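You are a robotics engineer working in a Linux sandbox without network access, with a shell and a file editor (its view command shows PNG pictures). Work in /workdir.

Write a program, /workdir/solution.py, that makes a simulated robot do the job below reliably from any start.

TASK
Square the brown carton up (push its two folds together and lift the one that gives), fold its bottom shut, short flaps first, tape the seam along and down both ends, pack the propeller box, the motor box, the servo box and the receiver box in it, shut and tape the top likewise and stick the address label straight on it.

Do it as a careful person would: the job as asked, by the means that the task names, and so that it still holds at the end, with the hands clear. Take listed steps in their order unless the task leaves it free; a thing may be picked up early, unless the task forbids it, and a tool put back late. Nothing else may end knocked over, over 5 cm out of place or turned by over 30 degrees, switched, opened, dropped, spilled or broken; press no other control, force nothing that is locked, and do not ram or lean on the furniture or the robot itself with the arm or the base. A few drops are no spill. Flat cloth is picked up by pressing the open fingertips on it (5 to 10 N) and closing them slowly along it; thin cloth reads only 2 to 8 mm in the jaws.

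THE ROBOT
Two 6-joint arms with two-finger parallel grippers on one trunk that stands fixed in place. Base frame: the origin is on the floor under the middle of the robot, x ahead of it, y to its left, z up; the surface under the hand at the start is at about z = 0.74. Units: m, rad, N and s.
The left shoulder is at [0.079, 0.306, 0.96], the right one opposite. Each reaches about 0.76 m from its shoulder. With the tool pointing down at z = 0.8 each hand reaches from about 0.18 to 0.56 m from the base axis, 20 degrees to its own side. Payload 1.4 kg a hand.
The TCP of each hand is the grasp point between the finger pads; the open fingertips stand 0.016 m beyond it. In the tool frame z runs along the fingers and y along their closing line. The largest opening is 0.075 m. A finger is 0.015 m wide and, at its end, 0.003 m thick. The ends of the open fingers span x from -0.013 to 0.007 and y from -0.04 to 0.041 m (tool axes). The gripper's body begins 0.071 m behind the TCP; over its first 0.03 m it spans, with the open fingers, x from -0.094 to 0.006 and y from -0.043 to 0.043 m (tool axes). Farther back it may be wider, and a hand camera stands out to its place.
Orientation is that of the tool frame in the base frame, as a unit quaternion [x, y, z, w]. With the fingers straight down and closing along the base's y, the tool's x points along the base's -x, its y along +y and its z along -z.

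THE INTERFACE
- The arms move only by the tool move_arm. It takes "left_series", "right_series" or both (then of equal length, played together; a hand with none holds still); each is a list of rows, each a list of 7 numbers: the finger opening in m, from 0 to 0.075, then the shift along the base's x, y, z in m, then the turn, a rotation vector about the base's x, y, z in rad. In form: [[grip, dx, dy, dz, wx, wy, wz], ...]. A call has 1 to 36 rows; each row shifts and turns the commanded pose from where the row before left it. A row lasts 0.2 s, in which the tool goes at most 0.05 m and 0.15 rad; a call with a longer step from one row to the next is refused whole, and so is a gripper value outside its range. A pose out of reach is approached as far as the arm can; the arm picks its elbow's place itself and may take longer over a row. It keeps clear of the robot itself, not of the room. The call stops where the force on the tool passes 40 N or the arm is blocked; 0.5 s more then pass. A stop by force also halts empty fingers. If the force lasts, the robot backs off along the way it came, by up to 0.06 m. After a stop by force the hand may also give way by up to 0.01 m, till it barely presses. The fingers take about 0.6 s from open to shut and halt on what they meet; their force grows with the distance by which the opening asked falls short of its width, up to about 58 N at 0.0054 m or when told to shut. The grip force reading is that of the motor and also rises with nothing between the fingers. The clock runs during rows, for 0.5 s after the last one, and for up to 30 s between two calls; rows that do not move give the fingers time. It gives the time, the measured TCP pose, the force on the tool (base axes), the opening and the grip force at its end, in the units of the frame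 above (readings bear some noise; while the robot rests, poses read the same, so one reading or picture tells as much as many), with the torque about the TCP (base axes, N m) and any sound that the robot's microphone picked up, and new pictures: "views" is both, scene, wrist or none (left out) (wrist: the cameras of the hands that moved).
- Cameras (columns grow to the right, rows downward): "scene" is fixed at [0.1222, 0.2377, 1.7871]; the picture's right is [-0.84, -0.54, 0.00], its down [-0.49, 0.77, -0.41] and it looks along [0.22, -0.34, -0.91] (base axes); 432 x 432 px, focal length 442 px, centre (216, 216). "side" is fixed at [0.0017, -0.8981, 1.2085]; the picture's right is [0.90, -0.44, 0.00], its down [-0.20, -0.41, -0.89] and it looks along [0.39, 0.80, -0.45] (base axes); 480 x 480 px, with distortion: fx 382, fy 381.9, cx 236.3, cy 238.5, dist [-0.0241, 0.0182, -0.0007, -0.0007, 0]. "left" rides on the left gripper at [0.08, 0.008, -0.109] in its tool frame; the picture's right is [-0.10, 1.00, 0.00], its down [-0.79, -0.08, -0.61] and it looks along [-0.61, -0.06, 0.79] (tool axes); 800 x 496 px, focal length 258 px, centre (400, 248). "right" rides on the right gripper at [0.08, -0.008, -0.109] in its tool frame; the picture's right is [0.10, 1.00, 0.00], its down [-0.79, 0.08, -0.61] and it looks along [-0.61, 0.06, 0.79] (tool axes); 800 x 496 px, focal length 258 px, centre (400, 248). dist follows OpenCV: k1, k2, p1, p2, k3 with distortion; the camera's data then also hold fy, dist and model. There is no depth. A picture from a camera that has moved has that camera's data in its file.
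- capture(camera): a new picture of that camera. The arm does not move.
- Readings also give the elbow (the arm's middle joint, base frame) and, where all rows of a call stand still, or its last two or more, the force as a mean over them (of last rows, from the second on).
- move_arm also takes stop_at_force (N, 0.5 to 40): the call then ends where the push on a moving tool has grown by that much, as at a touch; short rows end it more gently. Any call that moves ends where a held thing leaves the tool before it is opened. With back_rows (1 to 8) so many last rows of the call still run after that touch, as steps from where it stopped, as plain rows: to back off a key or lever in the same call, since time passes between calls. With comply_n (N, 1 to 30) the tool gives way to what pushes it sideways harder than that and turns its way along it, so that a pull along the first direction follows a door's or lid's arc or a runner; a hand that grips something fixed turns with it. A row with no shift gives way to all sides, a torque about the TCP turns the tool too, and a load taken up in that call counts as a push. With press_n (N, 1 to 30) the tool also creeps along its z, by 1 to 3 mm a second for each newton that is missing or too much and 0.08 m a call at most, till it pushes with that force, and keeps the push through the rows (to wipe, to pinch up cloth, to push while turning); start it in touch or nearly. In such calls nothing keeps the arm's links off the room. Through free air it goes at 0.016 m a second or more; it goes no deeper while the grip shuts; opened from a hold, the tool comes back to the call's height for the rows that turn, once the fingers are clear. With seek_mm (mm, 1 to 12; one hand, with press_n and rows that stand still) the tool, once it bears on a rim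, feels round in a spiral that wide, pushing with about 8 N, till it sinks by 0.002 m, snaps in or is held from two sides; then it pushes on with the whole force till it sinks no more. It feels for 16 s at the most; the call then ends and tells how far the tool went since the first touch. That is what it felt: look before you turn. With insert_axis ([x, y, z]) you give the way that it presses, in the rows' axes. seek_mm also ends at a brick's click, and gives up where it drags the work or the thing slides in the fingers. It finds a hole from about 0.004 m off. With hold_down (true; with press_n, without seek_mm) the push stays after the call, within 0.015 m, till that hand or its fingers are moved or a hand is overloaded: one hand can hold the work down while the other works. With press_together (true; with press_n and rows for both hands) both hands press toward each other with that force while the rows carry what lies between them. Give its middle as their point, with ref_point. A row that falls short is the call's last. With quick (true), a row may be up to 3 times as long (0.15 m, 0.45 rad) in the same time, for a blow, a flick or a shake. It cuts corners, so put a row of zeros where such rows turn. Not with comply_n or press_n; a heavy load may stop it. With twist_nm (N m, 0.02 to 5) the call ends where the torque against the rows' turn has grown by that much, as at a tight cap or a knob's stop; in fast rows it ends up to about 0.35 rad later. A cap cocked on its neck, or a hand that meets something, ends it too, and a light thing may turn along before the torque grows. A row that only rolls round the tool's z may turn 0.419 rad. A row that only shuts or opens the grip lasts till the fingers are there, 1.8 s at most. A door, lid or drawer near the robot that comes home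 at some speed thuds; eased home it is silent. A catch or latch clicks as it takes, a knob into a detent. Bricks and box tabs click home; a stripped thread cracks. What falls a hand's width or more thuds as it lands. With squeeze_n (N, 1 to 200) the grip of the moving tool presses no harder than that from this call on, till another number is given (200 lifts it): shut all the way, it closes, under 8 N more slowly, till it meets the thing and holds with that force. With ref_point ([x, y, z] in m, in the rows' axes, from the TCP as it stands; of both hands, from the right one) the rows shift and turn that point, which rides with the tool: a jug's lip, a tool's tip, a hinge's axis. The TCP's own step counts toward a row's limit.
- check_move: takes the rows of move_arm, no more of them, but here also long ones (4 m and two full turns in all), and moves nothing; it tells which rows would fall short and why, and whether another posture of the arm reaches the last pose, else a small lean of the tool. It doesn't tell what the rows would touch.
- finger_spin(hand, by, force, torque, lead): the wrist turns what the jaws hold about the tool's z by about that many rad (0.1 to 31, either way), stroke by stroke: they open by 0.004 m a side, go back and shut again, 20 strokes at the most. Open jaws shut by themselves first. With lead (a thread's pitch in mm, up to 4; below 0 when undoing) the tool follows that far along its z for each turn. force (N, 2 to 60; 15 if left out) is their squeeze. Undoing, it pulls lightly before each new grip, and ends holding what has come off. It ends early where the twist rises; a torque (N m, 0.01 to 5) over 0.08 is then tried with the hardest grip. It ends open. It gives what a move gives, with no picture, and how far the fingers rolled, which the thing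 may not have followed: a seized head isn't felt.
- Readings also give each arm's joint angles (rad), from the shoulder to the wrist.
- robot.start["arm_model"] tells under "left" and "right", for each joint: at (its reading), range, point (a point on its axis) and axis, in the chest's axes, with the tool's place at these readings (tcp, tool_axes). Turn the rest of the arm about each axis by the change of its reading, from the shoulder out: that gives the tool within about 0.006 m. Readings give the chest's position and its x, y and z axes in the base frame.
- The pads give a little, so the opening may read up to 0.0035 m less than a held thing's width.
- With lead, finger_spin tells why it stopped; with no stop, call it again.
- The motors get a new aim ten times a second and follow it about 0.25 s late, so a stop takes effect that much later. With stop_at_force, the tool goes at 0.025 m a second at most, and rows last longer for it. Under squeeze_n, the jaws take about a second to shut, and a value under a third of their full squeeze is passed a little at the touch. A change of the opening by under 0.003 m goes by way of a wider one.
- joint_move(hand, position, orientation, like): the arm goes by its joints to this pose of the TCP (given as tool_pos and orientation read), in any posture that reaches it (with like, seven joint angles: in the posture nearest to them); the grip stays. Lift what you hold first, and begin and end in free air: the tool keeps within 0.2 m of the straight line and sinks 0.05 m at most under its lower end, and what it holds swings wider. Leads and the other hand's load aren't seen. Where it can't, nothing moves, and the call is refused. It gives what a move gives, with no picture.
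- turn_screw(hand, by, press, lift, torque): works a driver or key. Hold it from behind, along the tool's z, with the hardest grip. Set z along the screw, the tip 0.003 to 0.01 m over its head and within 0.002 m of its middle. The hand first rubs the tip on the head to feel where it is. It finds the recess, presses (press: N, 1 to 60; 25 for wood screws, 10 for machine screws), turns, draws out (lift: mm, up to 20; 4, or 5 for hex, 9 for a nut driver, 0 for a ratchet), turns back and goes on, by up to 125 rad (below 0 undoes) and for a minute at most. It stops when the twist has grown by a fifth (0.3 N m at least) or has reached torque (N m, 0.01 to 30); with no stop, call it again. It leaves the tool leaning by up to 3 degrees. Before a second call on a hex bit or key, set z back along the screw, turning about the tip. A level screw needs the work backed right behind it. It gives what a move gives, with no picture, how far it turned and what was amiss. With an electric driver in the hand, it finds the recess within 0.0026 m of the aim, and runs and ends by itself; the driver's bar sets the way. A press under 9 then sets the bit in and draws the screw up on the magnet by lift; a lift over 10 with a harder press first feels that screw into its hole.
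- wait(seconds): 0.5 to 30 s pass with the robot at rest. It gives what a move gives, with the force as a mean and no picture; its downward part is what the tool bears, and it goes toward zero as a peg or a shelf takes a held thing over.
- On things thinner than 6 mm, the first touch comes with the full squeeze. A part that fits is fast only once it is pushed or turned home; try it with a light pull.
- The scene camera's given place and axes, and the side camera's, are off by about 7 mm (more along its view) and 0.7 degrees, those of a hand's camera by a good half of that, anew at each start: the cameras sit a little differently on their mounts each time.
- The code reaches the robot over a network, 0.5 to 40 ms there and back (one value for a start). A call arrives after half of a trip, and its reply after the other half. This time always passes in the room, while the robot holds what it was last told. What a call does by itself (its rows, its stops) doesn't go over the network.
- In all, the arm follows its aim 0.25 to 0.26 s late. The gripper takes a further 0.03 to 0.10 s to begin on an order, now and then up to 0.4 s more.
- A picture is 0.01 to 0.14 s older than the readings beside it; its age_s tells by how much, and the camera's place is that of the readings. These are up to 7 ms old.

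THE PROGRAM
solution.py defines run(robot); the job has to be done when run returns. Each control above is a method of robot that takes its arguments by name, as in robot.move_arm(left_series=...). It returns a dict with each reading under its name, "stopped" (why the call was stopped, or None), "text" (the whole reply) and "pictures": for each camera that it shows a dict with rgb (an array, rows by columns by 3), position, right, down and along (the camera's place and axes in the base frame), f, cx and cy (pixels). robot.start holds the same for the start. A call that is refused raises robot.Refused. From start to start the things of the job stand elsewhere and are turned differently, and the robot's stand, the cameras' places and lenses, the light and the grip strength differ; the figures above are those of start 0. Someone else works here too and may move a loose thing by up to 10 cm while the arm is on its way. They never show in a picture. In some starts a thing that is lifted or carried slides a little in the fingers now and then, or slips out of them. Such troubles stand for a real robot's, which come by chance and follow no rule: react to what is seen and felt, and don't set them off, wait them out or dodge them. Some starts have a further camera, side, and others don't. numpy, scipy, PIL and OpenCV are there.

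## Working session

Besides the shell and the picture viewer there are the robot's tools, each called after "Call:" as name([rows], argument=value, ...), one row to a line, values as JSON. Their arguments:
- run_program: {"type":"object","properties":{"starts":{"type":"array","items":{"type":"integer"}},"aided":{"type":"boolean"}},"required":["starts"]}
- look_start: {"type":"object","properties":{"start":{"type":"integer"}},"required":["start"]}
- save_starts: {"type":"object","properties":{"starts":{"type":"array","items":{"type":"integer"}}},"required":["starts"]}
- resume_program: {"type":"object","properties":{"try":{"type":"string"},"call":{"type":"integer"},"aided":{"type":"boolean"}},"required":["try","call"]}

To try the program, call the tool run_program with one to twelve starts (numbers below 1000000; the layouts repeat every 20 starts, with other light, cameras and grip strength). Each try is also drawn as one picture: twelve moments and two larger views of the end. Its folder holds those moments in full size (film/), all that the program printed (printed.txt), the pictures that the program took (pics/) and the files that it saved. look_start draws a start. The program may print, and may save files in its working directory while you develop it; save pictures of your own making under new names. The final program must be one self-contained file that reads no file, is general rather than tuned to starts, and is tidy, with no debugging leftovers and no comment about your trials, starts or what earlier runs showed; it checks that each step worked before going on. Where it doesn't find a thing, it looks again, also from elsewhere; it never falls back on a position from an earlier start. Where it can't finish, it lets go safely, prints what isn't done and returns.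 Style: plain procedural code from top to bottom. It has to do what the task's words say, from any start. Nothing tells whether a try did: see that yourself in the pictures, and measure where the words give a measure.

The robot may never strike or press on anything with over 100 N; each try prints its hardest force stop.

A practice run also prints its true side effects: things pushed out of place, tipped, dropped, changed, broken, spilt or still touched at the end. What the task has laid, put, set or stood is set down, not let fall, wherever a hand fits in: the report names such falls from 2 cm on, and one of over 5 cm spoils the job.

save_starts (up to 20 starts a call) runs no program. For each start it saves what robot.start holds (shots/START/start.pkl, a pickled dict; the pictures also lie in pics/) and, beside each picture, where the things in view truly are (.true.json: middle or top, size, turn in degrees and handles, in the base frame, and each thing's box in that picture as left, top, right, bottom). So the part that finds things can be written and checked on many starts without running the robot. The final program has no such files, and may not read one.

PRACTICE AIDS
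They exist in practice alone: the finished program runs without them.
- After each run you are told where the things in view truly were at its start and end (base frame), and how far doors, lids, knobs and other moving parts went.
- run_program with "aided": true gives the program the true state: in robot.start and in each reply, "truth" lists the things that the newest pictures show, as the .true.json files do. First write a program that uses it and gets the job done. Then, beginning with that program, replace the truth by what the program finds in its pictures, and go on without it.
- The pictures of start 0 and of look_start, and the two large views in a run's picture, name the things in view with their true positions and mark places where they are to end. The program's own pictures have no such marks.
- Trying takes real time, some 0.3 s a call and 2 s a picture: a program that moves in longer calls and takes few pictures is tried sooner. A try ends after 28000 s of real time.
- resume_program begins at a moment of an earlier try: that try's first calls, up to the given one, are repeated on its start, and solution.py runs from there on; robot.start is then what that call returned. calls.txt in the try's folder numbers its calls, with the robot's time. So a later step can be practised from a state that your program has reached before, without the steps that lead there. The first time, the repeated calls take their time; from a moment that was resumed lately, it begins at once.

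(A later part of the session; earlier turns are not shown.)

Call:
run_program(starts=[224,225,226,227,228,229,230,231,232,233,234,235])

```text
start 224: the program ran to its end; ended at 1248 s after 763 calls; force stops 0; side effects: none; picture: runs/084_start224/film.png
truly, at the start (base frame, m): brown carton middle [0.309, -0.138, 0.742], turned -98.0 degrees; propeller box middle [0.517, -0.166, 0.757], turned -112.0 degrees; brown carton inside top [0.265, -0.132, 0.828], turned -98.0 degrees; motor box middle [0.308, 0.058, 0.76], turned -105.0 degrees; servo box middle [0.384, 0.044, 0.758], turned -103.0 degrees; receiver box middle [0.338, 0.188, 0.753], turned -91.0 degrees; address label middle [0.549, 0.084, 0.815], turned -116.0 degrees; brown carton back wall middle [0.286, -0.306, 0.752], turned to 178.0 degrees (shut 90.0, open 0.0); brown carton back top flap middle [0.379, -0.319, 0.752], turned to 0.0 degrees (shut 90.0, open 0.0); brown carton front top flap middle [0.402, -0.151, 0.742], turned to 0.0 degrees (shut 90.0, open 0.0); brown carton left wall middle [0.314, -0.103, 0.749], turned to 2.0 degrees (shut 90.0, open 0.0); brown carton left top flap middle [0.403, -0.115, 0.749], turned to 0.0 degrees (shut 90.0, open 0.0); brown carton back bottom flap middle [0.193, -0.293, 0.752], turned to 0.0 degrees (shut 90.0, open 0.0); brown carton front bottom flap middle [0.216, -0.125, 0.742], turned to 0.0 degrees (shut 90.0, open 0.0); brown carton left bottom flap middle [0.225, -0.091, 0.749], turned to 0.0 degrees (shut 90.0, open 0.0); label feeder middle [0.572, 0.072, 0.777], turned -116.0 degrees
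truly, at the end (base frame, m): brown carton middle [0.46, -0.138, 0.792], turned -65.0 degrees; propeller box middle [0.411, -0.148, 0.764], turned 118.0 degrees; brown carton inside top [0.381, -0.175, 0.748], turned -65.0 degrees; motor box middle [0.359, -0.18, 0.763], turned -155.0 degrees; servo box middle [0.357, -0.179, 0.801], turned -66.0 degrees; receiver box middle [0.411, -0.149, 0.794], turned 117.0 degrees; address label middle [0.422, -0.161, 0.845], turned -155.0 degrees; red tape gun middle [0.345, -0.461, 0.769], turned 20.0 degrees; brown carton right top flap middle [0.415, -0.25, 0.839], turned to 90.0 degrees (shut 90.0, open 0.0); brown carton right wall middle [0.435, -0.288, 0.792], turned to 87.9 degrees (shut 90.0, open 0.0); brown carton back top flap middle [0.345, -0.199, 0.843], turned to 89.9 degrees (shut 90.0, open 0.0); brown carton back wall middle [0.305, -0.217, 0.792], turned to 92.1 degrees (shut 90.0, open 0.0); brown carton back bottom flap middle [0.345, -0.199, 0.742], turned to 90.0 degrees (shut 90.0, open 0.0); brown carton front top flap middle [0.421, -0.156, 0.843], turned to 90.2 degrees (shut 90.0, open 0.0); brown carton left top flap middle [0.35, -0.106, 0.839], turned to 90.0 degrees (shut 90.0, open 0.0); brown carton front bottom flap middle [0.421, -0.156, 0.742], turned to 90.0 degrees (shut 90.0, open 0.0)
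truly, parts that move: brown carton back wall turns from 90 (shut) to 0 (open) degrees: 178 at the start, 45 to 178 on the way, 92.1 at the end; brown carton back top flap turns from 90 (shut) to 0 (open) degrees: 0 at the start, -0.3 to 90.3 on the way, 89.9 at the end; brown carton front top flap turns from 90 (shut) to 0 (open) degrees: 0 at the start, -1.5 to 90.3 on the way, 90.2 at the end; brown carton left wall turns from 90 (shut) to 0 (open) degrees: 2 at the start, 2 to 135 on the way, 87.9 at the end; brown carton left top flap turns from 90 (shut) to 0 (open) degrees: 0 at the start, 0 to 94.1 on the way, 90 at the end; brown carton back bottom flap turns from 90 (shut) to 0 (open) degrees: 0 at the start, -1.4 to 90.3 on the way, 90 at the end; brown carton front bottom flap turns from 90 (shut) to 0 (open) degrees: 0 at the start, -1.5 to 90.3 on the way, 90 at the end; brown carton left bottom flap turns from 90 (shut) to 0 (open) degrees: 0 at the start, -21.2 to 148.2 on the way, 89.7 at the end

start 225: the program ran to its end; ended at 1204 s after 719 calls; force stops 0; side effects: none; picture: runs/084_start225/film.png
truly, at the start (base frame, m): brown carton middle [0.337, -0.112, 0.742], turned -91.0 degrees; propeller box middle [0.527, -0.215, 0.757], turned -105.0 degrees; brown carton inside top [0.292, -0.111, 0.828], turned -91.0 degrees; motor box middle [0.33, 0.063, 0.76], turned -108.0 degrees; servo box middle [0.4, 0.243, 0.758], turned -6.0 degrees; receiver box middle [0.415, 0.123, 0.753], turned 101.0 degrees; address label middle [0.551, 0.176, 0.815], turned -120.0 degrees; brown carton left wall middle [0.337, -0.076, 0.749], turned to 2.0 degrees (shut 90.0, open 0.0); brown carton left bottom flap middle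 [0.247, -0.076, 0.749], turned to 0.0 degrees (shut 90.0, open 0.0); brown carton front bottom flap middle [0.243, -0.111, 0.742], turned to 0.0 degrees (shut 90.0, open 0.0); brown carton left top flap middle [0.427, -0.077, 0.749], turned to 0.0 degrees (shut 90.0, open 0.0); brown carton front top flap middle [0.43, -0.113, 0.742], turned to 0.0 degrees (shut 90.0, open 0.0); brown carton back wall middle [0.335, -0.281, 0.752], turned to 178.0 degrees (shut 90.0, open 0.0); brown carton back bottom flap middle [0.241, -0.281, 0.752], turned to 0.0 degrees (shut 90.0, open 0.0); brown carton back top flap middle [0.429, -0.282, 0.752], turned to 0.0 degrees (shut 90.0, open 0.0); label feeder middle [0.573, 0.163, 0.777], turned -120.0 degrees
truly, at the end (base frame, m): brown carton middle [0.48, -0.133, 0.792], turned -64.0 degrees; propeller box middle [0.443, -0.143, 0.764], turned -64.0 degrees; brown carton inside top [0.402, -0.171, 0.748], turned -64.0 degrees; motor box middle [0.381, -0.175, 0.763], turned 117.0 degrees; servo box middle [0.379, -0.172, 0.801], turned 118.0 degrees; receiver box middle [0.434, -0.144, 0.794], turned -61.0 degrees; address label middle [0.443, -0.152, 0.845], turned -153.0 degrees; red tape gun middle [0.288, -0.565, 0.769], turned -1.0 degrees; brown carton right top flap middle [0.436, -0.245, 0.839], turned to 89.9 degrees (shut 90.0, open 0.0); brown carton right wall middle [0.456, -0.283, 0.792], turned to 88.0 degrees (shut 90.0, open 0.0); brown carton back wall middle [0.326, -0.214, 0.792], turned to 92.0 degrees (shut 90.0, open 0.0); brown carton back top flap middle [0.365, -0.195, 0.843], turned to 89.8 degrees (shut 90.0, open 0.0); brown carton back bottom flap middle [0.365, -0.195, 0.742], turned to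 90.0 degrees (shut 90.0, open 0.0); brown carton front top flap middle [0.441, -0.152, 0.843], turned to 90.2 degrees (shut 90.0, open 0.0); brown carton left top flap middle [0.37, -0.102, 0.839], turned to 89.9 degrees (shut 90.0, open 0.0); washing basket middle [0.394, -0.852, 0.775], turned 167.0 degrees
truly, parts that move: brown carton left wall turns from 90 (shut) to 0 (open) degrees: 2 at the start, 2 to 135 on the way, 88 at the end; brown carton left bottom flap turns from 90 (shut) to 0 (open) degrees: 0 at the start, -21 to 149.5 on the way, 89.7 at the end; brown carton front bottom flap turns from 90 (shut) to 0 (open) degrees: 0 at the start, -1.5 to 90.3 on the way, 90 at the end; brown carton left top flap turns from 90 (shut) to 0 (open) degrees: 0 at the start, 0 to 96.2 on the way, 89.9 at the end; brown carton front top flap turns from 90 (shut) to 0 (open) degrees: 0 at the start, -1.7 to 90.3 on the way, 90.2 at the end; brown carton back wall turns from 90 (shut) to 0 (open) degrees: 178 at the start, 45 to 178 on the way, 92 at the end; brown carton back bottom flap turns from 90 (shut) to 0 (open) degrees: 0 at the start, -0.8 to 90.3 on the way, 90 at the end; brown carton back top flap turns from 90 (shut) to 0 (open) degrees: 0 at the start, -0.5 to 90.3 on the way, 89.8 at the end

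start 226: the program ran to its end; ended at 1215 s after 726 calls; force stops 0; side effects: none; picture: runs/084_start226/film.png
truly, at the start (base frame, m): brown carton middle [0.466, -0.095, 0.742], turned -99.0 degrees; propeller box middle [0.627, -0.215, 0.757], turned -105.0 degrees; brown carton inside top [0.422, -0.088, 0.828], turned -99.0 degrees; motor box middle [0.452, 0.133, 0.76], turned 12.0 degrees; servo box middle [0.387, 0.27, 0.758], turned -98.0 degrees; receiver box middle [0.49, 0.239, 0.753], turned 149.0 degrees; address label middle [0.643, 0.128, 0.815], turned -92.0 degrees; brown carton front bottom flap middle [0.373, -0.08, 0.742], turned to 0.0 degrees (shut 90.0, open 0.0); brown carton left bottom flap middle [0.382, -0.046, 0.749], turned to 0.0 degrees (shut 90.0, open 0.0); brown carton back bottom flap middle [0.346, -0.248, 0.752], turned to 0.0 degrees (shut 90.0, open 0.0); brown carton left wall middle [0.471, -0.06, 0.749], turned to 2.0 degrees (shut 90.0, open 0.0); brown carton back wall middle [0.439, -0.262, 0.752], turned to 178.0 degrees (shut 90.0, open 0.0); brown carton front top flap middle [0.558, -0.11, 0.742], turned to 0.0 degrees (shut 90.0, open 0.0); brown carton left top flap middle [0.56, -0.074, 0.749], turned to 0.0 degrees (shut 90.0, open 0.0); brown carton back top flap middle [0.531, -0.277, 0.752], turned to 0.0 degrees (shut 90.0, open 0.0); red tape gun middle [0.411, -0.451, 0.769], turned -25.0 degrees
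truly, at the end (base frame, m): brown carton middle [0.472, -0.126, 0.792], turned -64.0 degrees; propeller box middle [0.434, -0.132, 0.764], turned 116.0 degrees; brown carton inside top [0.394, -0.164, 0.748], turned -64.0 degrees; motor box middle [0.373, -0.17, 0.763], turned -153.0 degrees; servo box middle [0.371, -0.17, 0.801], turned -64.0 degrees; receiver box middle [0.425, -0.145, 0.794], turned -65.0 degrees; address label middle [0.43, -0.15, 0.845], turned -154.0 degrees; red tape gun middle [0.353, -0.569, 0.769], turned 10.0 degrees; brown carton right top flap middle [0.429, -0.238, 0.839], turned to 90.0 degrees (shut 90.0, open 0.0); brown carton right wall middle [0.449, -0.277, 0.792], turned to 87.8 degrees (shut 90.0, open 0.0); brown carton back wall middle [0.319, -0.208, 0.792], turned to 92.2 degrees (shut 90.0, open 0.0); brown carton back top flap middle [0.358, -0.189, 0.843], turned to 89.9 degrees (shut 90.0, open 0.0); brown carton back bottom flap middle [0.358, -0.189, 0.742], turned to 90.0 degrees (shut 90.0, open 0.0); folded t-shirt middle [0.113, -0.827, 0.769], turned 169.0 degrees; brown carton front top flap middle [0.433, -0.145, 0.843], turned to 90.3 degrees (shut 90.0, open 0.0); folded t-shirt middle [0.122, -0.832, 0.749], turned 166.0 degrees
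truly, parts that move: brown carton front bottom flap turns from 90 (shut) to 0 (open) degrees: 0 at the start, -1.5 to 90.3 on the way, 90 at the end; brown carton left bottom flap turns from 90 (shut) to 0 (open) degrees: 0 at the start, -21.3 to 151.2 on the way, 89.7 at the end; brown carton back bottom flap turns from 90 (shut) to 0 (open) degrees: 0 at the start, -0.1 to 90.3 on the way, 90 at the end; brown carton left wall turns from 90 (shut) to 0 (open) degrees: 2 at the start, 2 to 135 on the way, 87.8 at the end; brown carton back wall turns from 90 (shut) to 0 (open) degrees: 178 at the start, 45 to 178 on the way, 92.2 at the end; brown carton front top flap turns from 90 (shut) to 0 (open) degrees: 0 at the start, -1.5 to 90.3 on the way, 90.3 at the end; brown carton left top flap turns from 90 (shut) to 0 (open) degrees: 0 at the start, 0 to 102 on the way, 90 at the end; brown carton back top flap turns from 90 (shut) to 0 (open) degrees: 0 at the start, -0.7 to 90.3 on the way, 89.9 at the end

start 227: the program ran to its end; ended at 1244 s after 765 calls; force stops 0; side effects: none; picture: runs/084_start227/film.png
truly, at the start (base frame, m): brown carton middle [0.351, -0.088, 0.742], turned -103.0 degrees; propeller box middle [0.527, -0.215, 0.757], turned -105.0 degrees; brown carton inside top [0.307, -0.079, 0.828], turned -103.0 degrees; motor box middle [0.418, 0.087, 0.76], turned 64.0 degrees; servo box middle [0.278, 0.229, 0.758], turned 13.0 degrees; receiver box middle [0.435, 0.237, 0.753], turned 56.0 degrees; address label middle [0.531, 0.143, 0.815], turned -103.0 degrees; brown carton back wall middle [0.314, -0.254, 0.752], turned to 178.0 degrees (shut 90.0, open 0.0); brown carton back top flap middle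 [0.405, -0.275, 0.752], turned to 0.0 degrees (shut 90.0, open 0.0); brown carton left wall middle [0.359, -0.054, 0.749], turned to 2.0 degrees (shut 90.0, open 0.0); brown carton front top flap middle [0.443, -0.109, 0.742], turned to 0.0 degrees (shut 90.0, open 0.0); brown carton back bottom flap middle [0.222, -0.234, 0.752], turned to 0.0 degrees (shut 90.0, open 0.0); brown carton left top flap middle [0.446, -0.074, 0.749], turned to 0.0 degrees (shut 90.0, open 0.0); brown carton front bottom flap middle [0.259, -0.068, 0.742], turned to 0.0 degrees (shut 90.0, open 0.0); brown carton left bottom flap middle [0.271, -0.034, 0.749], turned to 0.0 degrees (shut 90.0, open 0.0); label feeder middle [0.557, 0.137, 0.777], turned -103.0 degrees
truly, at the end (base frame, m): brown carton middle [0.481, -0.134, 0.792], turned -65.0 degrees; propeller box middle [0.445, -0.144, 0.764], turned -64.0 degrees; brown carton inside top [0.403, -0.17, 0.748], turned -65.0 degrees; motor box middle [0.381, -0.175, 0.763], turned -154.0 degrees; servo box middle [0.378, -0.171, 0.801], turned 114.0 degrees; receiver box middle [0.436, -0.147, 0.794], turned 117.0 degrees; address label middle [0.443, -0.154, 0.845], turned -155.0 degrees; red tape gun middle [0.231, -0.532, 0.769], turned -11.0 degrees; brown carton right top flap middle [0.436, -0.245, 0.839], turned to 90.0 degrees (shut 90.0, open 0.0); brown carton right wall middle [0.456, -0.284, 0.792], turned to 87.8 degrees (shut 90.0, open 0.0); brown carton back wall middle [0.327, -0.213, 0.792], turned to 92.2 degrees (shut 90.0, open 0.0); brown carton back top flap middle [0.366, -0.195, 0.843], turned to 89.9 degrees (shut 90.0, open 0.0); brown carton back bottom flap middle [0.366, -0.195, 0.742], turned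 to 90.0 degrees (shut 90.0, open 0.0); brown carton front top flap middle [0.442, -0.152, 0.843], turned to 90.2 degrees (shut 90.0, open 0.0); brown carton left top flap middle [0.372, -0.101, 0.839], turned to 90.0 degrees (shut 90.0, open 0.0); washing basket middle [0.394, -0.852, 0.775], turned 167.0 degrees
truly, parts that move: brown carton back wall turns from 90 (shut) to 0 (open) degrees: 178 at the start, 45 to 178 on the way, 92.2 at the end; brown carton back top flap turns from 90 (shut) to 0 (open) degrees: 0 at the start, -0.6 to 90.3 on the way, 89.9 at the end; brown carton left wall turns from 90 (shut) to 0 (open) degrees: 2 at the start, 2 to 135 on the way, 87.8 at the end; brown carton front top flap turns from 90 (shut) to 0 (open) degrees: 0 at the start, -1.5 to 90.3 on the way, 90.2 at the end; brown carton back bottom flap turns from 90 (shut) to 0 (open) degrees: 0 at the start, -1.4 to 90.3 on the way, 90 at the end; brown carton left top flap turns from 90 (shut) to 0 (open) degrees: 0 at the start, 0 to 96.5 on the way, 90 at the end; brown carton front bottom flap turns from 90 (shut) to 0 (open) degrees: 0 at the start, -1.5 to 90.3 on the way, 90 at the end; brown carton left bottom flap turns from 90 (shut) to 0 (open) degrees: 0 at the start, -21.5 to 152.3 on the way, 89.7 at the end

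start 228: the program ran to its end; ended at 1183 s after 705 calls; force stops 0; side effects: none; picture: runs/084_start228/film.png
truly, at the start (base frame, m): brown carton middle [0.351, -0.056, 0.742], turned -99.0 degrees; propeller box middle [0.506, -0.287, 0.757], turned 75.0 degrees; brown carton inside top [0.307, -0.05, 0.828], turned -99.0 degrees; motor box middle [0.358, 0.148, 0.76], turned 3.0 degrees; servo box middle [0.315, 0.269, 0.758], turned -63.0 degrees; receiver box middle [0.422, 0.234, 0.753], turned 88.0 degrees; address label middle [0.544, 0.153, 0.815], turned -71.0 degrees; brown carton left bottom flap middle [0.267, -0.008, 0.749], turned to 0.0 degrees (shut 90.0, open 0.0); brown carton front bottom flap middle [0.258, -0.042, 0.742], turned to 0.0 degrees (shut 90.0, open 0.0); brown carton left wall middle [0.356, -0.022, 0.749], turned to 2.0 degrees (shut 90.0, open 0.0); brown carton back bottom flap middle [0.232, -0.21, 0.752], turned to 0.0 degrees (shut 90.0, open 0.0); brown carton back wall middle [0.325, -0.224, 0.752], turned to 178.0 degrees (shut 90.0, open 0.0); brown carton left top flap middle [0.445, -0.035, 0.749], turned to 0.0 degrees (shut 90.0, open 0.0); brown carton front top flap middle [0.444, -0.07, 0.742], turned to 0.0 degrees (shut 90.0, open 0.0); brown carton back top flap middle [0.418, -0.238, 0.752], turned to 0.0 degrees (shut 90.0, open 0.0)
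truly, at the end (base frame, m): brown carton middle [0.456, -0.114, 0.792], turned -63.0 degrees; propeller box middle [0.418, -0.123, 0.764], turned 118.0 degrees; brown carton inside top [0.379, -0.154, 0.748], turned -63.0 degrees; motor box middle [0.358, -0.16, 0.763], turned 117.0 degrees; servo box middle [0.356, -0.159, 0.801], turned 118.0 degrees; receiver box middle [0.411, -0.13, 0.794], turned 118.0 degrees; address label middle [0.417, -0.141, 0.845], turned -155.0 degrees; red tape gun middle [0.266, -0.527, 0.769], turned -3.0 degrees; brown carton right top flap middle [0.415, -0.227, 0.839], turned to 89.9 degrees (shut 90.0, open 0.0); brown carton right wall middle [0.436, -0.265, 0.792], turned to 87.9 degrees (shut 90.0, open 0.0); brown carton back top flap middle [0.343, -0.179, 0.843], turned to 90.0 degrees (shut 90.0, open 0.0); brown carton back wall middle [0.305, -0.199, 0.792], turned to 92.1 degrees (shut 90.0, open 0.0); brown carton back bottom flap middle [0.343, -0.179, 0.742], turned to 90.0 degrees (shut 90.0, open 0.0); washing basket middle [0.394, -0.802, 0.775], turned 167.0 degrees; brown carton front top flap middle [0.418, -0.134, 0.843], turned to 90.2 degrees (shut 90.0, open 0.0); folded t-shirt middle [0.013, -0.777, 0.769], turned 169.0 degrees
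truly, parts that move: brown carton left bottom flap turns from 90 (shut) to 0 (open) degrees: 0 at the start, -21 to 149.5 on the way, 89.7 at the end; brown carton front bottom flap turns from 90 (shut) to 0 (open) degrees: 0 at the start, -1.3 to 90.3 on the way, 90 at the end; brown carton left wall turns from 90 (shut) to 0 (open) degrees: 2 at the start, 2 to 135 on the way, 87.9 at the end; brown carton back bottom flap turns from 90 (shut) to 0 (open) degrees: 0 at the start, -0.1 to 90.3 on the way, 90 at the end; brown carton back wall turns from 90 (shut) to 0 (open) degrees: 178 at the start, 45 to 178 on the way, 92.1 at the end; brown carton left top flap turns from 90 (shut) to 0 (open) degrees: 0 at the start, 0 to 96.4 on the way, 89.9 at the end; brown carton front top flap turns from 90 (shut) to 0 (open) degrees: 0 at the start, -1.3 to 90.3 on the way, 90.2 at the end; brown carton back top flap turns from 90 (shut) to 0 (open) degrees: 0 at the start, -1.7 to 90.3 on the way, 90 at the end

start 229: the program ran to its end; ended at 1223 s after 730 calls; force stops 0; side effects: none; picture: runs/084_start229/film.png
truly, at the start (base frame, m): brown carton middle [0.351, -0.138, 0.742], turned -103.0 degrees; propeller box middle [0.527, -0.265, 0.757], turned -105.0 degrees; brown carton inside top [0.307, -0.129, 0.828], turned -103.0 degrees; motor box middle [0.307, 0.159, 0.76], turned -92.0 degrees; servo box middle [0.42, 0.175, 0.758], turned 164.0 degrees; receiver box middle [0.417, 0.083, 0.753], turned -35.0 degrees; address label middle [0.531, 0.093, 0.815], turned -103.0 degrees; brown carton left wall middle [0.359, -0.104, 0.749], turned to 2.0 degrees (shut 90.0, open 0.0); brown carton front top flap middle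 [0.443, -0.159, 0.742], turned to 0.0 degrees (shut 90.0, open 0.0); brown carton left top flap middle [0.446, -0.124, 0.749], turned to 0.0 degrees (shut 90.0, open 0.0); brown carton front bottom flap middle [0.259, -0.118, 0.742], turned to 0.0 degrees (shut 90.0, open 0.0); brown carton left bottom flap middle [0.271, -0.084, 0.749], turned to 0.0 degrees (shut 90.0, open 0.0); brown carton back wall middle [0.314, -0.304, 0.752], turned to 178.0 degrees (shut 90.0, open 0.0); brown carton back top flap middle [0.405, -0.325, 0.752], turned to 0.0 degrees (shut 90.0, open 0.0); brown carton back bottom flap middle [0.222, -0.284, 0.752], turned to 0.0 degrees (shut 90.0, open 0.0); carton leaflet middle [0.697, -0.303, 0.873], turned -103.0 degrees
truly, at the end (base frame, m): brown carton middle [0.475, -0.144, 0.792], turned -64.0 degrees; propeller box middle [0.435, -0.154, 0.764], turned -64.0 degrees; brown carton inside top [0.396, -0.182, 0.748], turned -64.0 degrees; motor box middle [0.375, -0.187, 0.763], turned -156.0 degrees; servo box middle [0.369, -0.185, 0.801], turned -63.0 degrees; receiver box middle [0.428, -0.157, 0.794], turned -64.0 degrees; address label middle [0.434, -0.164, 0.845], turned -154.0 degrees; red tape gun middle [0.232, -0.567, 0.769], turned -9.0 degrees; brown carton right top flap middle [0.43, -0.256, 0.839], turned to 89.9 degrees (shut 90.0, open 0.0); brown carton right wall middle [0.45, -0.294, 0.792], turned to 87.9 degrees (shut 90.0, open 0.0); brown carton back top flap middle [0.36, -0.206, 0.843], turned to 89.8 degrees (shut 90.0, open 0.0); brown carton back wall middle [0.321, -0.225, 0.792], turned to 92.1 degrees (shut 90.0, open 0.0); brown carton back bottom flap middle [0.36, -0.206, 0.742], turned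 to 90.0 degrees (shut 90.0, open 0.0); brown carton front top flap middle [0.436, -0.163, 0.843], turned to 90.2 degrees (shut 90.0, open 0.0); brown carton left top flap middle [0.365, -0.113, 0.839], turned to 89.9 degrees (shut 90.0, open 0.0); brown carton front bottom flap middle [0.436, -0.163, 0.742], turned to 90.0 degrees (shut 90.0, open 0.0)
truly, parts that move: brown carton left wall turns from 90 (shut) to 0 (open) degrees: 2 at the start, 2 to 135 on the way, 87.9 at the end; brown carton front top flap turns from 90 (shut) to 0 (open) degrees: 0 at the start, -1.5 to 90.3 on the way, 90.2 at the end; brown carton left top flap turns from 90 (shut) to 0 (open) degrees: 0 at the start, 0 to 92.4 on the way, 89.9 at the end; brown carton front bottom flap turns from 90 (shut) to 0 (open) degrees: 0 at the start, -1.5 to 90.3 on the way, 90 at the end; brown carton left bottom flap turns from 90 (shut) to 0 (open) degrees: 0 at the start, -21.5 to 151.5 on the way, 89.7 at the end; brown carton back wall turns from 90 (shut) to 0 (open) degrees: 178 at the start, 45 to 178 on the way, 92.1 at the end; brown carton back top flap turns from 90 (shut) to 0 (open) degrees: 0 at the start, -1.9 to 90.3 on the way, 89.8 at the end; brown carton back bottom flap turns from 90 (shut) to 0 (open) degrees: 0 at the start, -0.8 to 90.3 on the way, 90 at the end

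start 230: the program ran to its end; ended at 1185 s after 702 calls; force stops 0; side effects: none; picture: runs/084_start230/film.png
truly, at the start (base frame, m): brown carton middle [0.422, -0.099, 0.742], turned -108.0 degrees; propeller box middle [0.577, -0.215, 0.757], turned -105.0 degrees; brown carton inside top [0.38, -0.085, 0.828], turned -108.0 degrees; motor box middle [0.362, 0.115, 0.76], turned 8.0 degrees; servo box middle [0.414, 0.247, 0.758], turned 129.0 degrees; receiver box middle [0.487, 0.118, 0.753], turned 122.0 degrees; address label middle [0.629, 0.135, 0.815], turned -130.0 degrees; red tape gun middle [0.351, -0.465, 0.769], turned -16.0 degrees; brown carton right wall middle [0.357, -0.294, 0.745], turned to 2.0 degrees (shut 90.0, open 0.0); brown carton right bottom flap middle [0.272, -0.265, 0.745], turned to -0.0 degrees (shut 90.0, open 0.0); brown carton back wall middle [0.368, -0.26, 0.752], turned to 178.0 degrees (shut 90.0, open 0.0); brown carton back bottom flap middle [0.279, -0.231, 0.752], turned to 0.0 degrees (shut 90.0, open 0.0); brown carton back top flap middle [0.457, -0.29, 0.752], turned to 0.0 degrees (shut 90.0, open 0.0); folded t-shirt middle [0.063, -0.827, 0.769], turned 169.0 degrees; folded t-shirt middle [0.072, -0.832, 0.749], turned 166.0 degrees
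truly, at the end (base frame, m): brown carton middle [0.471, -0.127, 0.792], turned -64.0 degrees; propeller box middle [0.429, -0.144, 0.764], turned 116.0 degrees; brown carton inside top [0.393, -0.165, 0.748], turned -64.0 degrees; motor box middle [0.371, -0.17, 0.763], turned 117.0 degrees; servo box middle [0.368, -0.17, 0.801], turned -64.0 degrees; receiver box middle [0.424, -0.143, 0.794], turned -64.0 degrees; address label middle [0.433, -0.152, 0.845], turned -154.0 degrees; red tape gun middle [0.286, -0.578, 0.769], turned -1.0 degrees; brown carton right top flap middle [0.427, -0.24, 0.839], turned to 89.9 degrees (shut 90.0, open 0.0); brown carton right wall middle [0.447, -0.278, 0.792], turned to 87.8 degrees (shut 90.0, open 0.0); brown carton back top flap middle [0.356, -0.19, 0.843], turned to 89.8 degrees (shut 90.0, open 0.0); brown carton back wall middle [0.318, -0.209, 0.792], turned to 92.2 degrees (shut 90.0, open 0.0); brown carton back bottom flap middle [0.356, -0.19, 0.742], turned to 90.0 degrees (shut 90.0, open 0.0); brown carton front top flap middle [0.432, -0.146, 0.843], turned to 90.2 degrees (shut 90.0, open 0.0); folded t-shirt middle [0.063, -0.827, 0.769], turned 169.0 degrees; brown carton left top flap middle [0.361, -0.097, 0.839], turned to 89.9 degrees (shut 90.0, open 0.0)
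truly, parts that move: brown carton right wall turns from 90 (shut) to 0 (open) degrees: 2 at the start, 2 to 95.2 on the way, 87.8 at the end; brown carton right bottom flap turns from 90 (shut) to 0 (open) degrees: -0 at the start, -1.6 to 146 on the way, 89.7 at the end; brown carton back wall turns from 90 (shut) to 0 (open) degrees: 178 at the start, 45 to 178 on the way, 92.2 at the end; brown carton back bottom flap turns from 90 (shut) to 0 (open) degrees: 0 at the start, -0.6 to 90.3 on the way, 90 at the end; brown carton back top flap turns from 90 (shut) to 0 (open) degrees: 0 at the start, 0 to 90.3 on the way, 89.8 at the end; brown carton left bottom flap turns from 90 (shut) to 0 (open) degrees: 0 at the start, -20.7 to 153.3 on the way, 89.7 at the end; brown carton front bottom flap turns from 90 (shut) to 0 (open) degrees: 0 at the start, -1.5 to 90.3 on the way, 90 at the end; brown carton left wall turns from 90 (shut) to 0 (open) degrees: 2 at the start, 2 to 135 on the way, 87.8 at the end

start 231: the program ran to its end; ended at 1192 s after 726 calls; force stops 0; side effects: none; picture: runs/084_start231/film.png
truly, at the start (base frame, m): brown carton middle [0.333, -0.047, 0.742], turned -107.0 degrees; propeller box middle [0.477, -0.165, 0.757], turned -105.0 degrees; brown carton inside top [0.29, -0.034, 0.828], turned -107.0 degrees; motor box middle [0.233, 0.183, 0.76], turned -108.0 degrees; servo box middle [0.314, 0.253, 0.758], turned 67.0 degrees; receiver box middle [0.345, 0.146, 0.753], turned 84.0 degrees; address label middle [0.514, 0.22, 0.815], turned -121.0 degrees; brown carton left wall middle [0.343, -0.014, 0.749], turned to 2.0 degrees (shut 90.0, open 0.0); brown carton back wall middle [0.283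, -0.209, 0.752], turned to 178.0 degrees (shut 90.0, open 0.0); brown carton front bottom flap middle [0.243, -0.019, 0.742], turned to 0.0 degrees (shut 90.0, open 0.0); brown carton front top flap middle [0.422, -0.075, 0.742], turned to 0.0 degrees (shut 90.0, open 0.0); brown carton left bottom flap middle [0.257, 0.013, 0.749], turned to 0.0 degrees (shut 90.0, open 0.0); brown carton left top flap middle [0.429, -0.04, 0.749], turned to 0.0 degrees (shut 90.0, open 0.0); label feeder middle [0.537, 0.206, 0.777], turned -121.0 degrees; brown carton back bottom flap middle [0.193, -0.182, 0.752], turned to 0.0 degrees (shut 90.0, open 0.0); brown carton back top flap middle [0.372, -0.237, 0.752], turned to 0.0 degrees (shut 90.0, open 0.0)
truly, at the end (base frame, m): brown carton middle [0.456, -0.11, 0.792], turned -65.0 degrees; propeller box middle [0.42, -0.121, 0.764], turned -65.0 degrees; brown carton inside top [0.377, -0.146, 0.748], turned -65.0 degrees; motor box middle [0.357, -0.153, 0.763], turned 25.0 degrees; servo box middle [0.357, -0.157, 0.801], turned -64.0 degrees; receiver box middle [0.413, -0.125, 0.794], turned -66.0 degrees; address label middle [0.417, -0.128, 0.845], turned -155.0 degrees; red tape gun middle [0.275, -0.528, 0.769], turned 0.0 degrees; brown carton right top flap middle [0.41, -0.221, 0.839], turned to 89.9 degrees (shut 90.0, open 0.0); brown carton right wall middle [0.429, -0.26, 0.792], turned to 87.7 degrees (shut 90.0, open 0.0); brown carton back top flap middle [0.34, -0.171, 0.843], turned to 89.9 degrees (shut 90.0, open 0.0); brown carton back wall middle [0.301, -0.189, 0.792], turned to 92.3 degrees (shut 90.0, open 0.0); washing basket middle [0.344, -0.802, 0.775], turned 167.0 degrees; label feeder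 middle [0.537, 0.206, 0.777], turned -121.0 degrees; brown carton back bottom flap middle [0.34, -0.171, 0.742], turned to 90.0 degrees (shut 90.0, open 0.0); brown carton front top flap middle [0.416, -0.128, 0.843], turned to 90.2 degrees (shut 90.0, open 0.0)
truly, parts that move: brown carton left wall turns from 90 (shut) to 0 (open) degrees: 2 at the start, 2 to 135 on the way, 87.7 at the end; brown carton back wall turns from 90 (shut) to 0 (open) degrees: 178 at the start, 45 to 178 on the way, 92.3 at the end; brown carton front bottom flap turns from 90 (shut) to 0 (open) degrees: 0 at the start, -1.5 to 90.3 on the way, 90 at the end; brown carton front top flap turns from 90 (shut) to 0 (open) degrees: 0 at the start, -3.3 to 90.3 on the way, 90.2 at the end; brown carton left bottom flap turns from 90 (shut) to 0 (open) degrees: 0 at the start, -21 to 151.6 on the way, 89.7 at the end; brown carton left top flap turns from 90 (shut) to 0 (open) degrees: 0 at the start, 0 to 95.3 on the way, 89.9 at the end; brown carton back bottom flap turns from 90 (shut) to 0 (open) degrees: 0 at the start, -0.4 to 90.3 on the way, 90 at the end; brown carton back top flap turns from 90 (shut) to 0 (open) degrees: 0 at the start, -0.6 to 90.3 on the way, 89.9 at the end

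start 232: the program ran to its end; ended at 1191 s after 721 calls; force stops 0; side effects: none; picture: runs/084_start232/film.png
truly, at the start (base frame, m): brown carton middle [0.476, -0.1, 0.742], turned -102.0 degrees; propeller box middle [0.627, -0.215, 0.757], turned -105.0 degrees; brown carton inside top [0.432, -0.091, 0.828], turned -102.0 degrees; motor box middle [0.357, 0.08, 0.76], turned 92.0 degrees; servo box middle [0.416, 0.255, 0.758], turned -114.0 degrees; receiver box middle [0.467, 0.091, 0.753], turned -169.0 degrees; address label middle [0.618, 0.109, 0.815], turned -80.0 degrees; brown carton back bottom flap middle [0.35, -0.248, 0.752], turned to 0.0 degrees (shut 90.0, open 0.0); brown carton front bottom flap middle [0.384, -0.082, 0.742], turned to 0.0 degrees (shut 90.0, open 0.0); brown carton left bottom flap middle [0.395, -0.048, 0.749], turned to 0.0 degrees (shut 90.0, open 0.0); brown carton right bottom flap middle [0.347, -0.283, 0.745], turned to -0.0 degrees (shut 90.0, open 0.0); brown carton back wall middle [0.442, -0.267, 0.752], turned to 178.0 degrees (shut 90.0, open 0.0); brown carton left wall middle [0.483, -0.066, 0.749], turned to 2.0 degrees (shut 90.0, open 0.0); brown carton back top flap middle [0.534, -0.286, 0.752], turned to 0.0 degrees (shut 90.0, open 0.0); brown carton front top flap middle [0.568, -0.119, 0.742], turned to 0.0 degrees (shut 90.0, open 0.0); brown carton left top flap middle [0.571, -0.084, 0.749], turned to 0.0 degrees (shut 90.0, open 0.0)
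truly, at the end (base frame, m): brown carton middle [0.484, -0.135, 0.792], turned -64.0 degrees; propeller box middle [0.446, -0.146, 0.764], turned 116.0 degrees; brown carton inside top [0.406, -0.173, 0.748], turned -64.0 degrees; motor box middle [0.382, -0.177, 0.765], turned -154.0 degrees; servo box middle [0.382, -0.184, 0.803], turned -61.0 degrees; receiver box middle [0.439, -0.151, 0.794], turned -64.0 degrees; address label middle [0.442, -0.153, 0.845], turned -156.0 degrees; red tape gun middle [0.292, -0.544, 0.769], turned 10.0 degrees; brown carton right top flap middle [0.44, -0.247, 0.839], turned to 90.0 degrees (shut 90.0, open 0.0); brown carton right wall middle [0.46, -0.285, 0.792], turned to 88.1 degrees (shut 90.0, open 0.0); brown carton back wall middle [0.33, -0.215, 0.792], turned to 91.9 degrees (shut 90.0, open 0.0); brown carton back top flap middle [0.369, -0.197, 0.843], turned to 89.9 degrees (shut 90.0, open 0.0); brown carton right bottom flap middle [0.44, -0.247, 0.745], turned to 89.7 degrees (shut 90.0, open 0.0); brown carton back bottom flap middle [0.369, -0.197, 0.742], turned to 90.0 degrees (shut 90.0, open 0.0); folded t-shirt middle [0.113, -0.827, 0.769], turned 169.0 degrees; brown carton front top flap middle [0.445, -0.154, 0.843], turned to 90.3 degrees (shut 90.0, open 0.0)
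truly, parts that move: brown carton back bottom flap turns from 90 (shut) to 0 (open) degrees: 0 at the start, -0.6 to 90.3 on the way, 90 at the end; brown carton front bottom flap turns from 90 (shut) to 0 (open) degrees: 0 at the start, -1.5 to 90.4 on the way, 90 at the end; brown carton left bottom flap turns from 90 (shut) to 0 (open) degrees: 0 at the start, -20.7 to 153.6 on the way, 89.7 at the end; brown carton right bottom flap turns from 90 (shut) to 0 (open) degrees: -0 at the start, -1.6 to 148.8 on the way, 89.7 at the end; brown carton back wall turns from 90 (shut) to 0 (open) degrees: 178 at the start, 45 to 178 on the way, 91.9 at the end; brown carton left wall turns from 90 (shut) to 0 (open) degrees: 2 at the start, 2 to 135 on the way, 88.1 at the end; brown carton back top flap turns from 90 (shut) to 0 (open) degrees: 0 at the start, -0.6 to 90.3 on the way, 89.9 at the end; brown carton front top flap turns from 90 (shut) to 0 (open) degrees: 0 at the start, -1.5 to 90.3 on the way, 90.3 at the end

start 233: the program ran to its end; ended at 1226 s after 724 calls; force stops 0; side effects: none; picture: runs/084_start233/film.png
truly, at the start (base frame, m): brown carton middle [0.367, -0.099, 0.742], turned -108.0 degrees; propeller box middle [0.525, -0.266, 0.757], turned -105.0 degrees; brown carton inside top [0.324, -0.085, 0.828], turned -108.0 degrees; motor box middle [0.359, 0.139, 0.76], turned 70.0 degrees; servo box middle [0.478, 0.086, 0.758], turned 69.0 degrees; receiver box middle [0.364, 0.245, 0.753], turned 127.0 degrees; address label middle [0.597, 0.176, 0.815], turned -113.0 degrees; brown carton front bottom flap middle [0.277, -0.07, 0.742], turned to 0.0 degrees (shut 90.0, open 0.0); brown carton left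 bottom flap middle [0.292, -0.038, 0.749], turned to 0.0 degrees (shut 90.0, open 0.0); brown carton left wall middle [0.377, -0.066, 0.749], turned to 2.0 degrees (shut 90.0, open 0.0); brown carton back wall middle [0.314, -0.261, 0.752], turned to 178.0 degrees (shut 90.0, open 0.0); brown carton back bottom flap middle [0.225, -0.231, 0.752], turned to 0.0 degrees (shut 90.0, open 0.0); brown carton front top flap middle [0.456, -0.128, 0.742], turned to 0.0 degrees (shut 90.0, open 0.0); brown carton right bottom flap middle [0.217, -0.266, 0.745], turned to -0.0 degrees (shut 90.0, open 0.0); brown carton right wall middle [0.303, -0.294, 0.745], turned to 2.0 degrees (shut 90.0, open 0.0); brown carton left top flap middle [0.463, -0.094, 0.749], turned to 0.0 degrees (shut 90.0, open 0.0)
truly, at the end (base frame, m): brown carton middle [0.472, -0.124, 0.792], turned -64.0 degrees; propeller box middle [0.432, -0.134, 0.764], turned -64.0 degrees; brown carton inside top [0.394, -0.162, 0.748], turned -64.0 degrees; motor box middle [0.37, -0.163, 0.765], turned 26.0 degrees; servo box middle [0.37, -0.169, 0.803], turned -61.0 degrees; receiver box middle [0.425, -0.135, 0.794], turned -64.0 degrees; address label middle [0.435, -0.144, 0.845], turned -154.0 degrees; red tape gun middle [0.283, -0.564, 0.769], turned -1.0 degrees; brown carton right top flap middle [0.428, -0.236, 0.839], turned to 90.0 degrees (shut 90.0, open 0.0); brown carton right wall middle [0.448, -0.274, 0.792], turned to 88.0 degrees (shut 90.0, open 0.0); brown carton back wall middle [0.318, -0.205, 0.792], turned to 92.0 degrees (shut 90.0, open 0.0); brown carton back top flap middle [0.357, -0.186, 0.843], turned to 89.9 degrees (shut 90.0, open 0.0); brown carton right bottom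 flap middle [0.428, -0.236, 0.745], turned to 89.7 degrees (shut 90.0, open 0.0); brown carton back bottom flap middle [0.357, -0.186, 0.742], turned to 90.0 degrees (shut 90.0, open 0.0); brown carton front top flap middle [0.433, -0.143, 0.843], turned to 90.3 degrees (shut 90.0, open 0.0); folded t-shirt middle [0.063, -0.827, 0.769], turned 169.0 degrees
truly, parts that move: brown carton front bottom flap turns from 90 (shut) to 0 (open) degrees: 0 at the start, -1.5 to 90.3 on the way, 90 at the end; brown carton left bottom flap turns from 90 (shut) to 0 (open) degrees: 0 at the start, -21.2 to 151.6 on the way, 89.7 at the end; brown carton left wall turns from 90 (shut) to 0 (open) degrees: 2 at the start, 2 to 135 on the way, 88 at the end; brown carton back wall turns from 90 (shut) to 0 (open) degrees: 178 at the start, 45 to 178 on the way, 92 at the end; brown carton back bottom flap turns from 90 (shut) to 0 (open) degrees: 0 at the start, -0.4 to 90.3 on the way, 90 at the end; brown carton front top flap turns from 90 (shut) to 0 (open) degrees: 0 at the start, -1.9 to 90.3 on the way, 90.3 at the end; brown carton right bottom flap turns from 90 (shut) to 0 (open) degrees: -0 at the start, -1.2 to 146.8 on the way, 89.7 at the end; brown carton right wall turns from 90 (shut) to 0 (open) degrees: 2 at the start, 2 to 135 on the way, 88 at the end

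start 234: the program ran to its end; ended at 1271 s after 760 calls; force stops 0; side effects: none; picture: runs/084_start234/film.png
truly, at the start (base frame, m): brown carton middle [0.37, -0.203, 0.742], turned -95.0 degrees; propeller box middle [0.527, -0.315, 0.757], turned -105.0 degrees; brown carton inside top [0.326, -0.199, 0.828], turned -95.0 degrees; motor box middle [0.33, -0.006, 0.76], turned -89.0 degrees; servo box middle [0.29, 0.128, 0.758], turned 58.0 degrees; receiver box middle [0.44, 0.072, 0.753], turned -52.0 degrees; address label middle [0.594, -0.021, 0.815], turned -99.0 degrees; brown carton left wall middle [0.374, -0.168, 0.749], turned to 2.0 degrees (shut 90.0, open 0.0); brown carton back wall middle [0.355, -0.373, 0.752], turned to 178.0 degrees (shut 90.0, open 0.0); brown carton front bottom flap middle [0.277, -0.195, 0.742], turned to 0.0 degrees (shut 90.0, open 0.0); brown carton left bottom flap middle [0.284, -0.16, 0.749], turned to 0.0 degrees (shut 90.0, open 0.0); brown carton back bottom flap middle [0.261, -0.364, 0.752], turned to 0.0 degrees (shut 90.0, open 0.0); brown carton front top flap middle [0.464, -0.212, 0.742], turned to 0.0 degrees (shut 90.0, open 0.0); brown carton left top flap middle [0.463, -0.177, 0.749], turned to 0.0 degrees (shut 90.0, open 0.0); brown carton right wall middle [0.351, -0.408, 0.745], turned to 2.0 degrees (shut 90.0, open 0.0); brown carton back top flap middle [0.448, -0.381, 0.752], turned to 0.0 degrees (shut 90.0, open 0.0)
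truly, at the end (base frame, m): brown carton middle [0.471, -0.136, 0.792], turned -64.0 degrees; propeller box middle [0.432, -0.145, 0.764], turned 116.0 degrees; brown carton inside top [0.393, -0.174, 0.748], turned -64.0 degrees; motor box middle [0.371, -0.178, 0.765], turned 117.0 degrees; servo box middle [0.368, -0.184, 0.803], turned 118.0 degrees; receiver box middle [0.42, -0.15, 0.794], turned -64.0 degrees; address label middle [0.43, -0.157, 0.845], turned -156.0 degrees; red tape gun middle [0.446, -0.479, 0.769], turned 80.0 degrees; brown carton right top flap middle [0.428, -0.248, 0.839], turned to 90.0 degrees (shut 90.0, open 0.0); brown carton right wall middle [0.448, -0.286, 0.792], turned to 88.1 degrees (shut 90.0, open 0.0); brown carton back wall middle [0.317, -0.217, 0.792], turned to 91.9 degrees (shut 90.0, open 0.0); brown carton back top flap middle [0.356, -0.198, 0.843], turned to 90.0 degrees (shut 90.0, open 0.0); brown carton right bottom flap middle [0.428, -0.248, 0.745], turned to 89.7 degrees (shut 90.0, open 0.0); brown carton back bottom flap middle [0.356, -0.198, 0.742], turned to 90.0 degrees (shut 90.0, open 0.0); brown carton front top flap middle [0.432, -0.155, 0.843], turned to 90.3 degrees (shut 90.0, open 0.0); brown carton left top flap middle [0.361, -0.105, 0.839], turned to 90.0 degrees (shut 90.0, open 0.0)
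truly, parts that move: brown carton left wall turns from 90 (shut) to 0 (open) degrees: 2 at the start, 2 to 135 on the way, 88.1 at the end; brown carton back wall turns from 90 (shut) to 0 (open) degrees: 178 at the start, 45 to 178 on the way, 91.9 at the end; brown carton front bottom flap turns from 90 (shut) to 0 (open) degrees: 0 at the start, -1.5 to 90.3 on the way, 90 at the end; brown carton left bottom flap turns from 90 (shut) to 0 (open) degrees: 0 at the start, -21.1 to 148.8 on the way, 89.7 at the end; brown carton back bottom flap turns from 90 (shut) to 0 (open) degrees: 0 at the start, -1 to 90.3 on the way, 90 at the end; brown carton front top flap turns from 90 (shut) to 0 (open) degrees: 0 at the start, -1.4 to 90.3 on the way, 90.3 at the end; brown carton left top flap turns from 90 (shut) to 0 (open) degrees: 0 at the start, 0 to 93.7 on the way, 90 at the end; brown carton right wall turns from 90 (shut) to 0 (open) degrees: 2 at the start, 2 to 135 on the way, 88.1 at the end
Trouble: stopped in row 30 (right hand): the held thing left the tool; the commanded pose is now the measured one

start 235: the program ran to its end; ended at 1213 s after 723 calls; force stops 0; side effects: none; picture: runs/084_start235/film.png
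truly, at the start (base frame, m): brown carton middle [0.367, 0.035, 0.742], turned -93.0 degrees; propeller box middle [0.571, -0.143, 0.757], turned -106.0 degrees; brown carton inside top [0.323, 0.037, 0.828], turned -93.0 degrees; motor box middle [0.554, 0.313, 0.76], turned -174.0 degrees; servo box middle [0.447, 0.278, 0.758], turned -99.0 degrees; receiver box middle [0.319, 0.244, 0.753], turned 156.0 degrees; address label middle [0.647, 0.23, 0.815], turned -95.0 degrees; brown carton back wall middle [0.359, -0.135, 0.752], turned to 178.0 degrees (shut 90.0, open 0.0); brown carton back bottom flap middle [0.266, -0.13, 0.752], turned to 0.0 degrees (shut 90.0, open 0.0); brown carton back top flap middle [0.453, -0.139, 0.752], turned to 0.0 degrees (shut 90.0, open 0.0); brown carton front bottom flap middle [0.273, 0.039, 0.742], turned to 0.0 degrees (shut 90.0, open 0.0); brown carton left wall middle [0.369, 0.07, 0.749], turned to 2.0 degrees (shut 90.0, open 0.0); brown carton left bottom flap middle [0.279, 0.074, 0.749], turned to 0.0 degrees (shut 90.0, open 0.0); brown carton front top flap middle [0.461, 0.031, 0.742], turned to 0.0 degrees (shut 90.0, open 0.0); brown carton left top flap middle [0.459, 0.066, 0.749], turned to 0.0 degrees (shut 90.0, open 0.0); red tape gun middle [0.319, -0.345, 0.769], turned -7.0 degrees
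truly, at the end (base frame, m): brown carton middle [0.478, -0.112, 0.792], turned -66.0 degrees; propeller box middle [0.438, -0.12, 0.764], turned -66.0 degrees; brown carton inside top [0.399, -0.146, 0.748], turned -66.0 degrees; motor box middle [0.376, -0.15, 0.765], turned -156.0 degrees; servo box middle [0.375, -0.157, 0.803], turned 116.0 degrees; receiver box middle [0.431, -0.125, 0.794], turned -65.0 degrees; address label middle [0.44, -0.131, 0.845], turned -156.0 degrees; red tape gun middle [0.446, -0.4, 0.769], turned 40.0 degrees; brown carton right top flap middle [0.43, -0.222, 0.839], turned to 90.0 degrees (shut 90.0, open 0.0); brown carton right wall middle [0.449, -0.261, 0.792], turned to 87.8 degrees (shut 90.0, open 0.0); folded t-shirt middle [0.063, -0.727, 0.769], turned 169.0 degrees; brown carton back wall middle [0.322, -0.187, 0.792], turned to 92.2 degrees (shut 90.0, open 0.0); brown carton back top flap middle [0.362, -0.17, 0.843], turned to 89.9 degrees (shut 90.0, open 0.0); folded t-shirt middle [0.072, -0.732, 0.749], turned 166.0 degrees; washing basket middle [0.444, -0.752, 0.775], turned 167.0 degrees; brown carton back bottom flap middle [0.362, -0.17, 0.742], turned to 90.0 degrees (shut 90.0, open 0.0)
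truly, parts that move: brown carton back wall turns from 90 (shut) to 0 (open) degrees: 178 at the start, 45 to 178 on the way, 92.2 at the end; brown carton back bottom flap turns from 90 (shut) to 0 (open) degrees: 0 at the start, 0 to 90.3 on the way, 90 at the end; brown carton back top flap turns from 90 (shut) to 0 (open) degrees: 0 at the start, -0.4 to 90.3 on the way, 89.9 at the end; brown carton front bottom flap turns from 90 (shut) to 0 (open) degrees: 0 at the start, -0.4 to 90.3 on the way, 90 at the end; brown carton left wall turns from 90 (shut) to 0 (open) degrees: 2 at the start, 2 to 135 on the way, 87.8 at the end; brown carton left bottom flap turns from 90 (shut) to 0 (open) degrees: 0 at the start, -21.6 to 150 on the way, 89.7 at the end; brown carton front top flap turns from 90 (shut) to 0 (open) degrees: 0 at the start, -1.5 to 90.3 on the way, 90.3 at the end; brown carton left top flap turns from 90 (shut) to 0 (open) degrees: 0 at the start, 0 to 97.8 on the way, 90 at the end
```

```bash
cd /workdir; for d in runs/084_start*; do echo "$d: $(cat $d/printed.txt | cut -c1-200)"; done; cd dev; cat ver.py; python3 ver.py 084; cp ../tmp/ver.png ../tmp/ver_084_a.png; python3 ver.py 084 left; cp ../tmp/ver.png ../tmp/ver_084_b.png; grep -n -i "left the tool" ../runs/084_start234/calls.txt | cut -c1-300
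```

```text
runs/084_start224: 
runs/084_start225: 
runs/084_start226: 
runs/084_start227: 
runs/084_start228: 
runs/084_start229: 
runs/084_start230: 
runs/084_start231: 
runs/084_start232: 
runs/084_start233: 
runs/084_start234: Trouble: stopped in row 30 (right hand): the held thing left the tool; the commanded pose is now the measured one
runs/084_start235: 
import sys,glob,json,os,cv2,numpy as np
def crop(f,P,r,n=150):
    c=json.load(open(f[:-4]+'.json')); im=cv2.imread(f); eye=np.array(c['position']); R=np.array([c['right'],c['down'],c['along']])
    d=P-eye; D=np.linalg.norm(d); d/=D; up=np.array([0,0,1.]) if 'scene' not in f else np.array([.9,.44,0]); x=np.cross(d,up); x/=np.linalg.norm(x); y=np.cross(d,x)
    g=np.linspace(-r,r,n); Q=(D*d+g[None,:,None]*x+g[:,None,None]*y)@R.T
    m=(Q[...,:2]/np.maximum(Q[...,2:],1e-3)*c['f']+[c['cx'],c['cy']]).astype(np.float32)
    o=cv2.remap(im,m[...,0],m[...,1],cv2.INTER_CUBIC); return np.clip(o*(190/max(30,np.percentile(o[...,2][40:110,40:110],80) if 'scene' in f else 1.3*np.median(o[...,2][70:90,55:95]))),0,255).astype(np.uint8)
rows=[]
for d in sorted(glob.glob(f'/workdir/runs/{sys.argv[1]}*')):
    F=sorted(glob.glob(d+'/pics/*.png'),key=lambda f:int(os.path.basename(f).split('_')[0])); N=[int(os.path.basename(f).split('_')[0]) for f in F]
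    gaps=[i for i in range(1,len(F)-2) if N[i]-N[i-1]>35 and 'right' in F[i-1] and 'scene' in F[i-2] and 'left' in F[i]]
    bottom=[i for i in gaps if N[gaps[-1]]-N[i]>250][-1]
    C=np.array([0.393,-0.165,0.79]); n=np.array([-.44,.9,0]); ims=[crop(F[bottom+2],C+[0,0,.13],.17),crop([f for f in F if 'scene' in f][-1],C+[0,0,.05],.17)]
    for s in (1,-1):
        P=C+s*.123*n
        def q(f):
            c=json.load(open(f[:-4]+'.json')); v=np.array(c['position'])-P; v/=np.linalg.norm(v); return v@n*s-(v@c['along']>-0.65)-3*(v@c['down']<0.05)
        ims.append(crop(max([f for f in F[gaps[-1]:] if 'scene' not in f],key=q),P,.115))
    r=np.hstack(ims if len(sys.argv)<3 else ims[2:3]); cv2.putText(r,d[-3:],(2,14),0,.5,(0,255,255),2); rows.append(r)
if len(rows)%2: rows.append(rows[0]*0)
h=len(rows)//2
if len(sys.argv)>2: cv2.imwrite('/workdir/tmp/ver.png',np.vstack([np.hstack(rows[:h]),np.hstack(rows[h:])]))
else: cv2.imwrite('/workdir/tmp/ver.png',np.hstack([np.vstack(rows[:h]),np.vstack(rows[h:])]))
```

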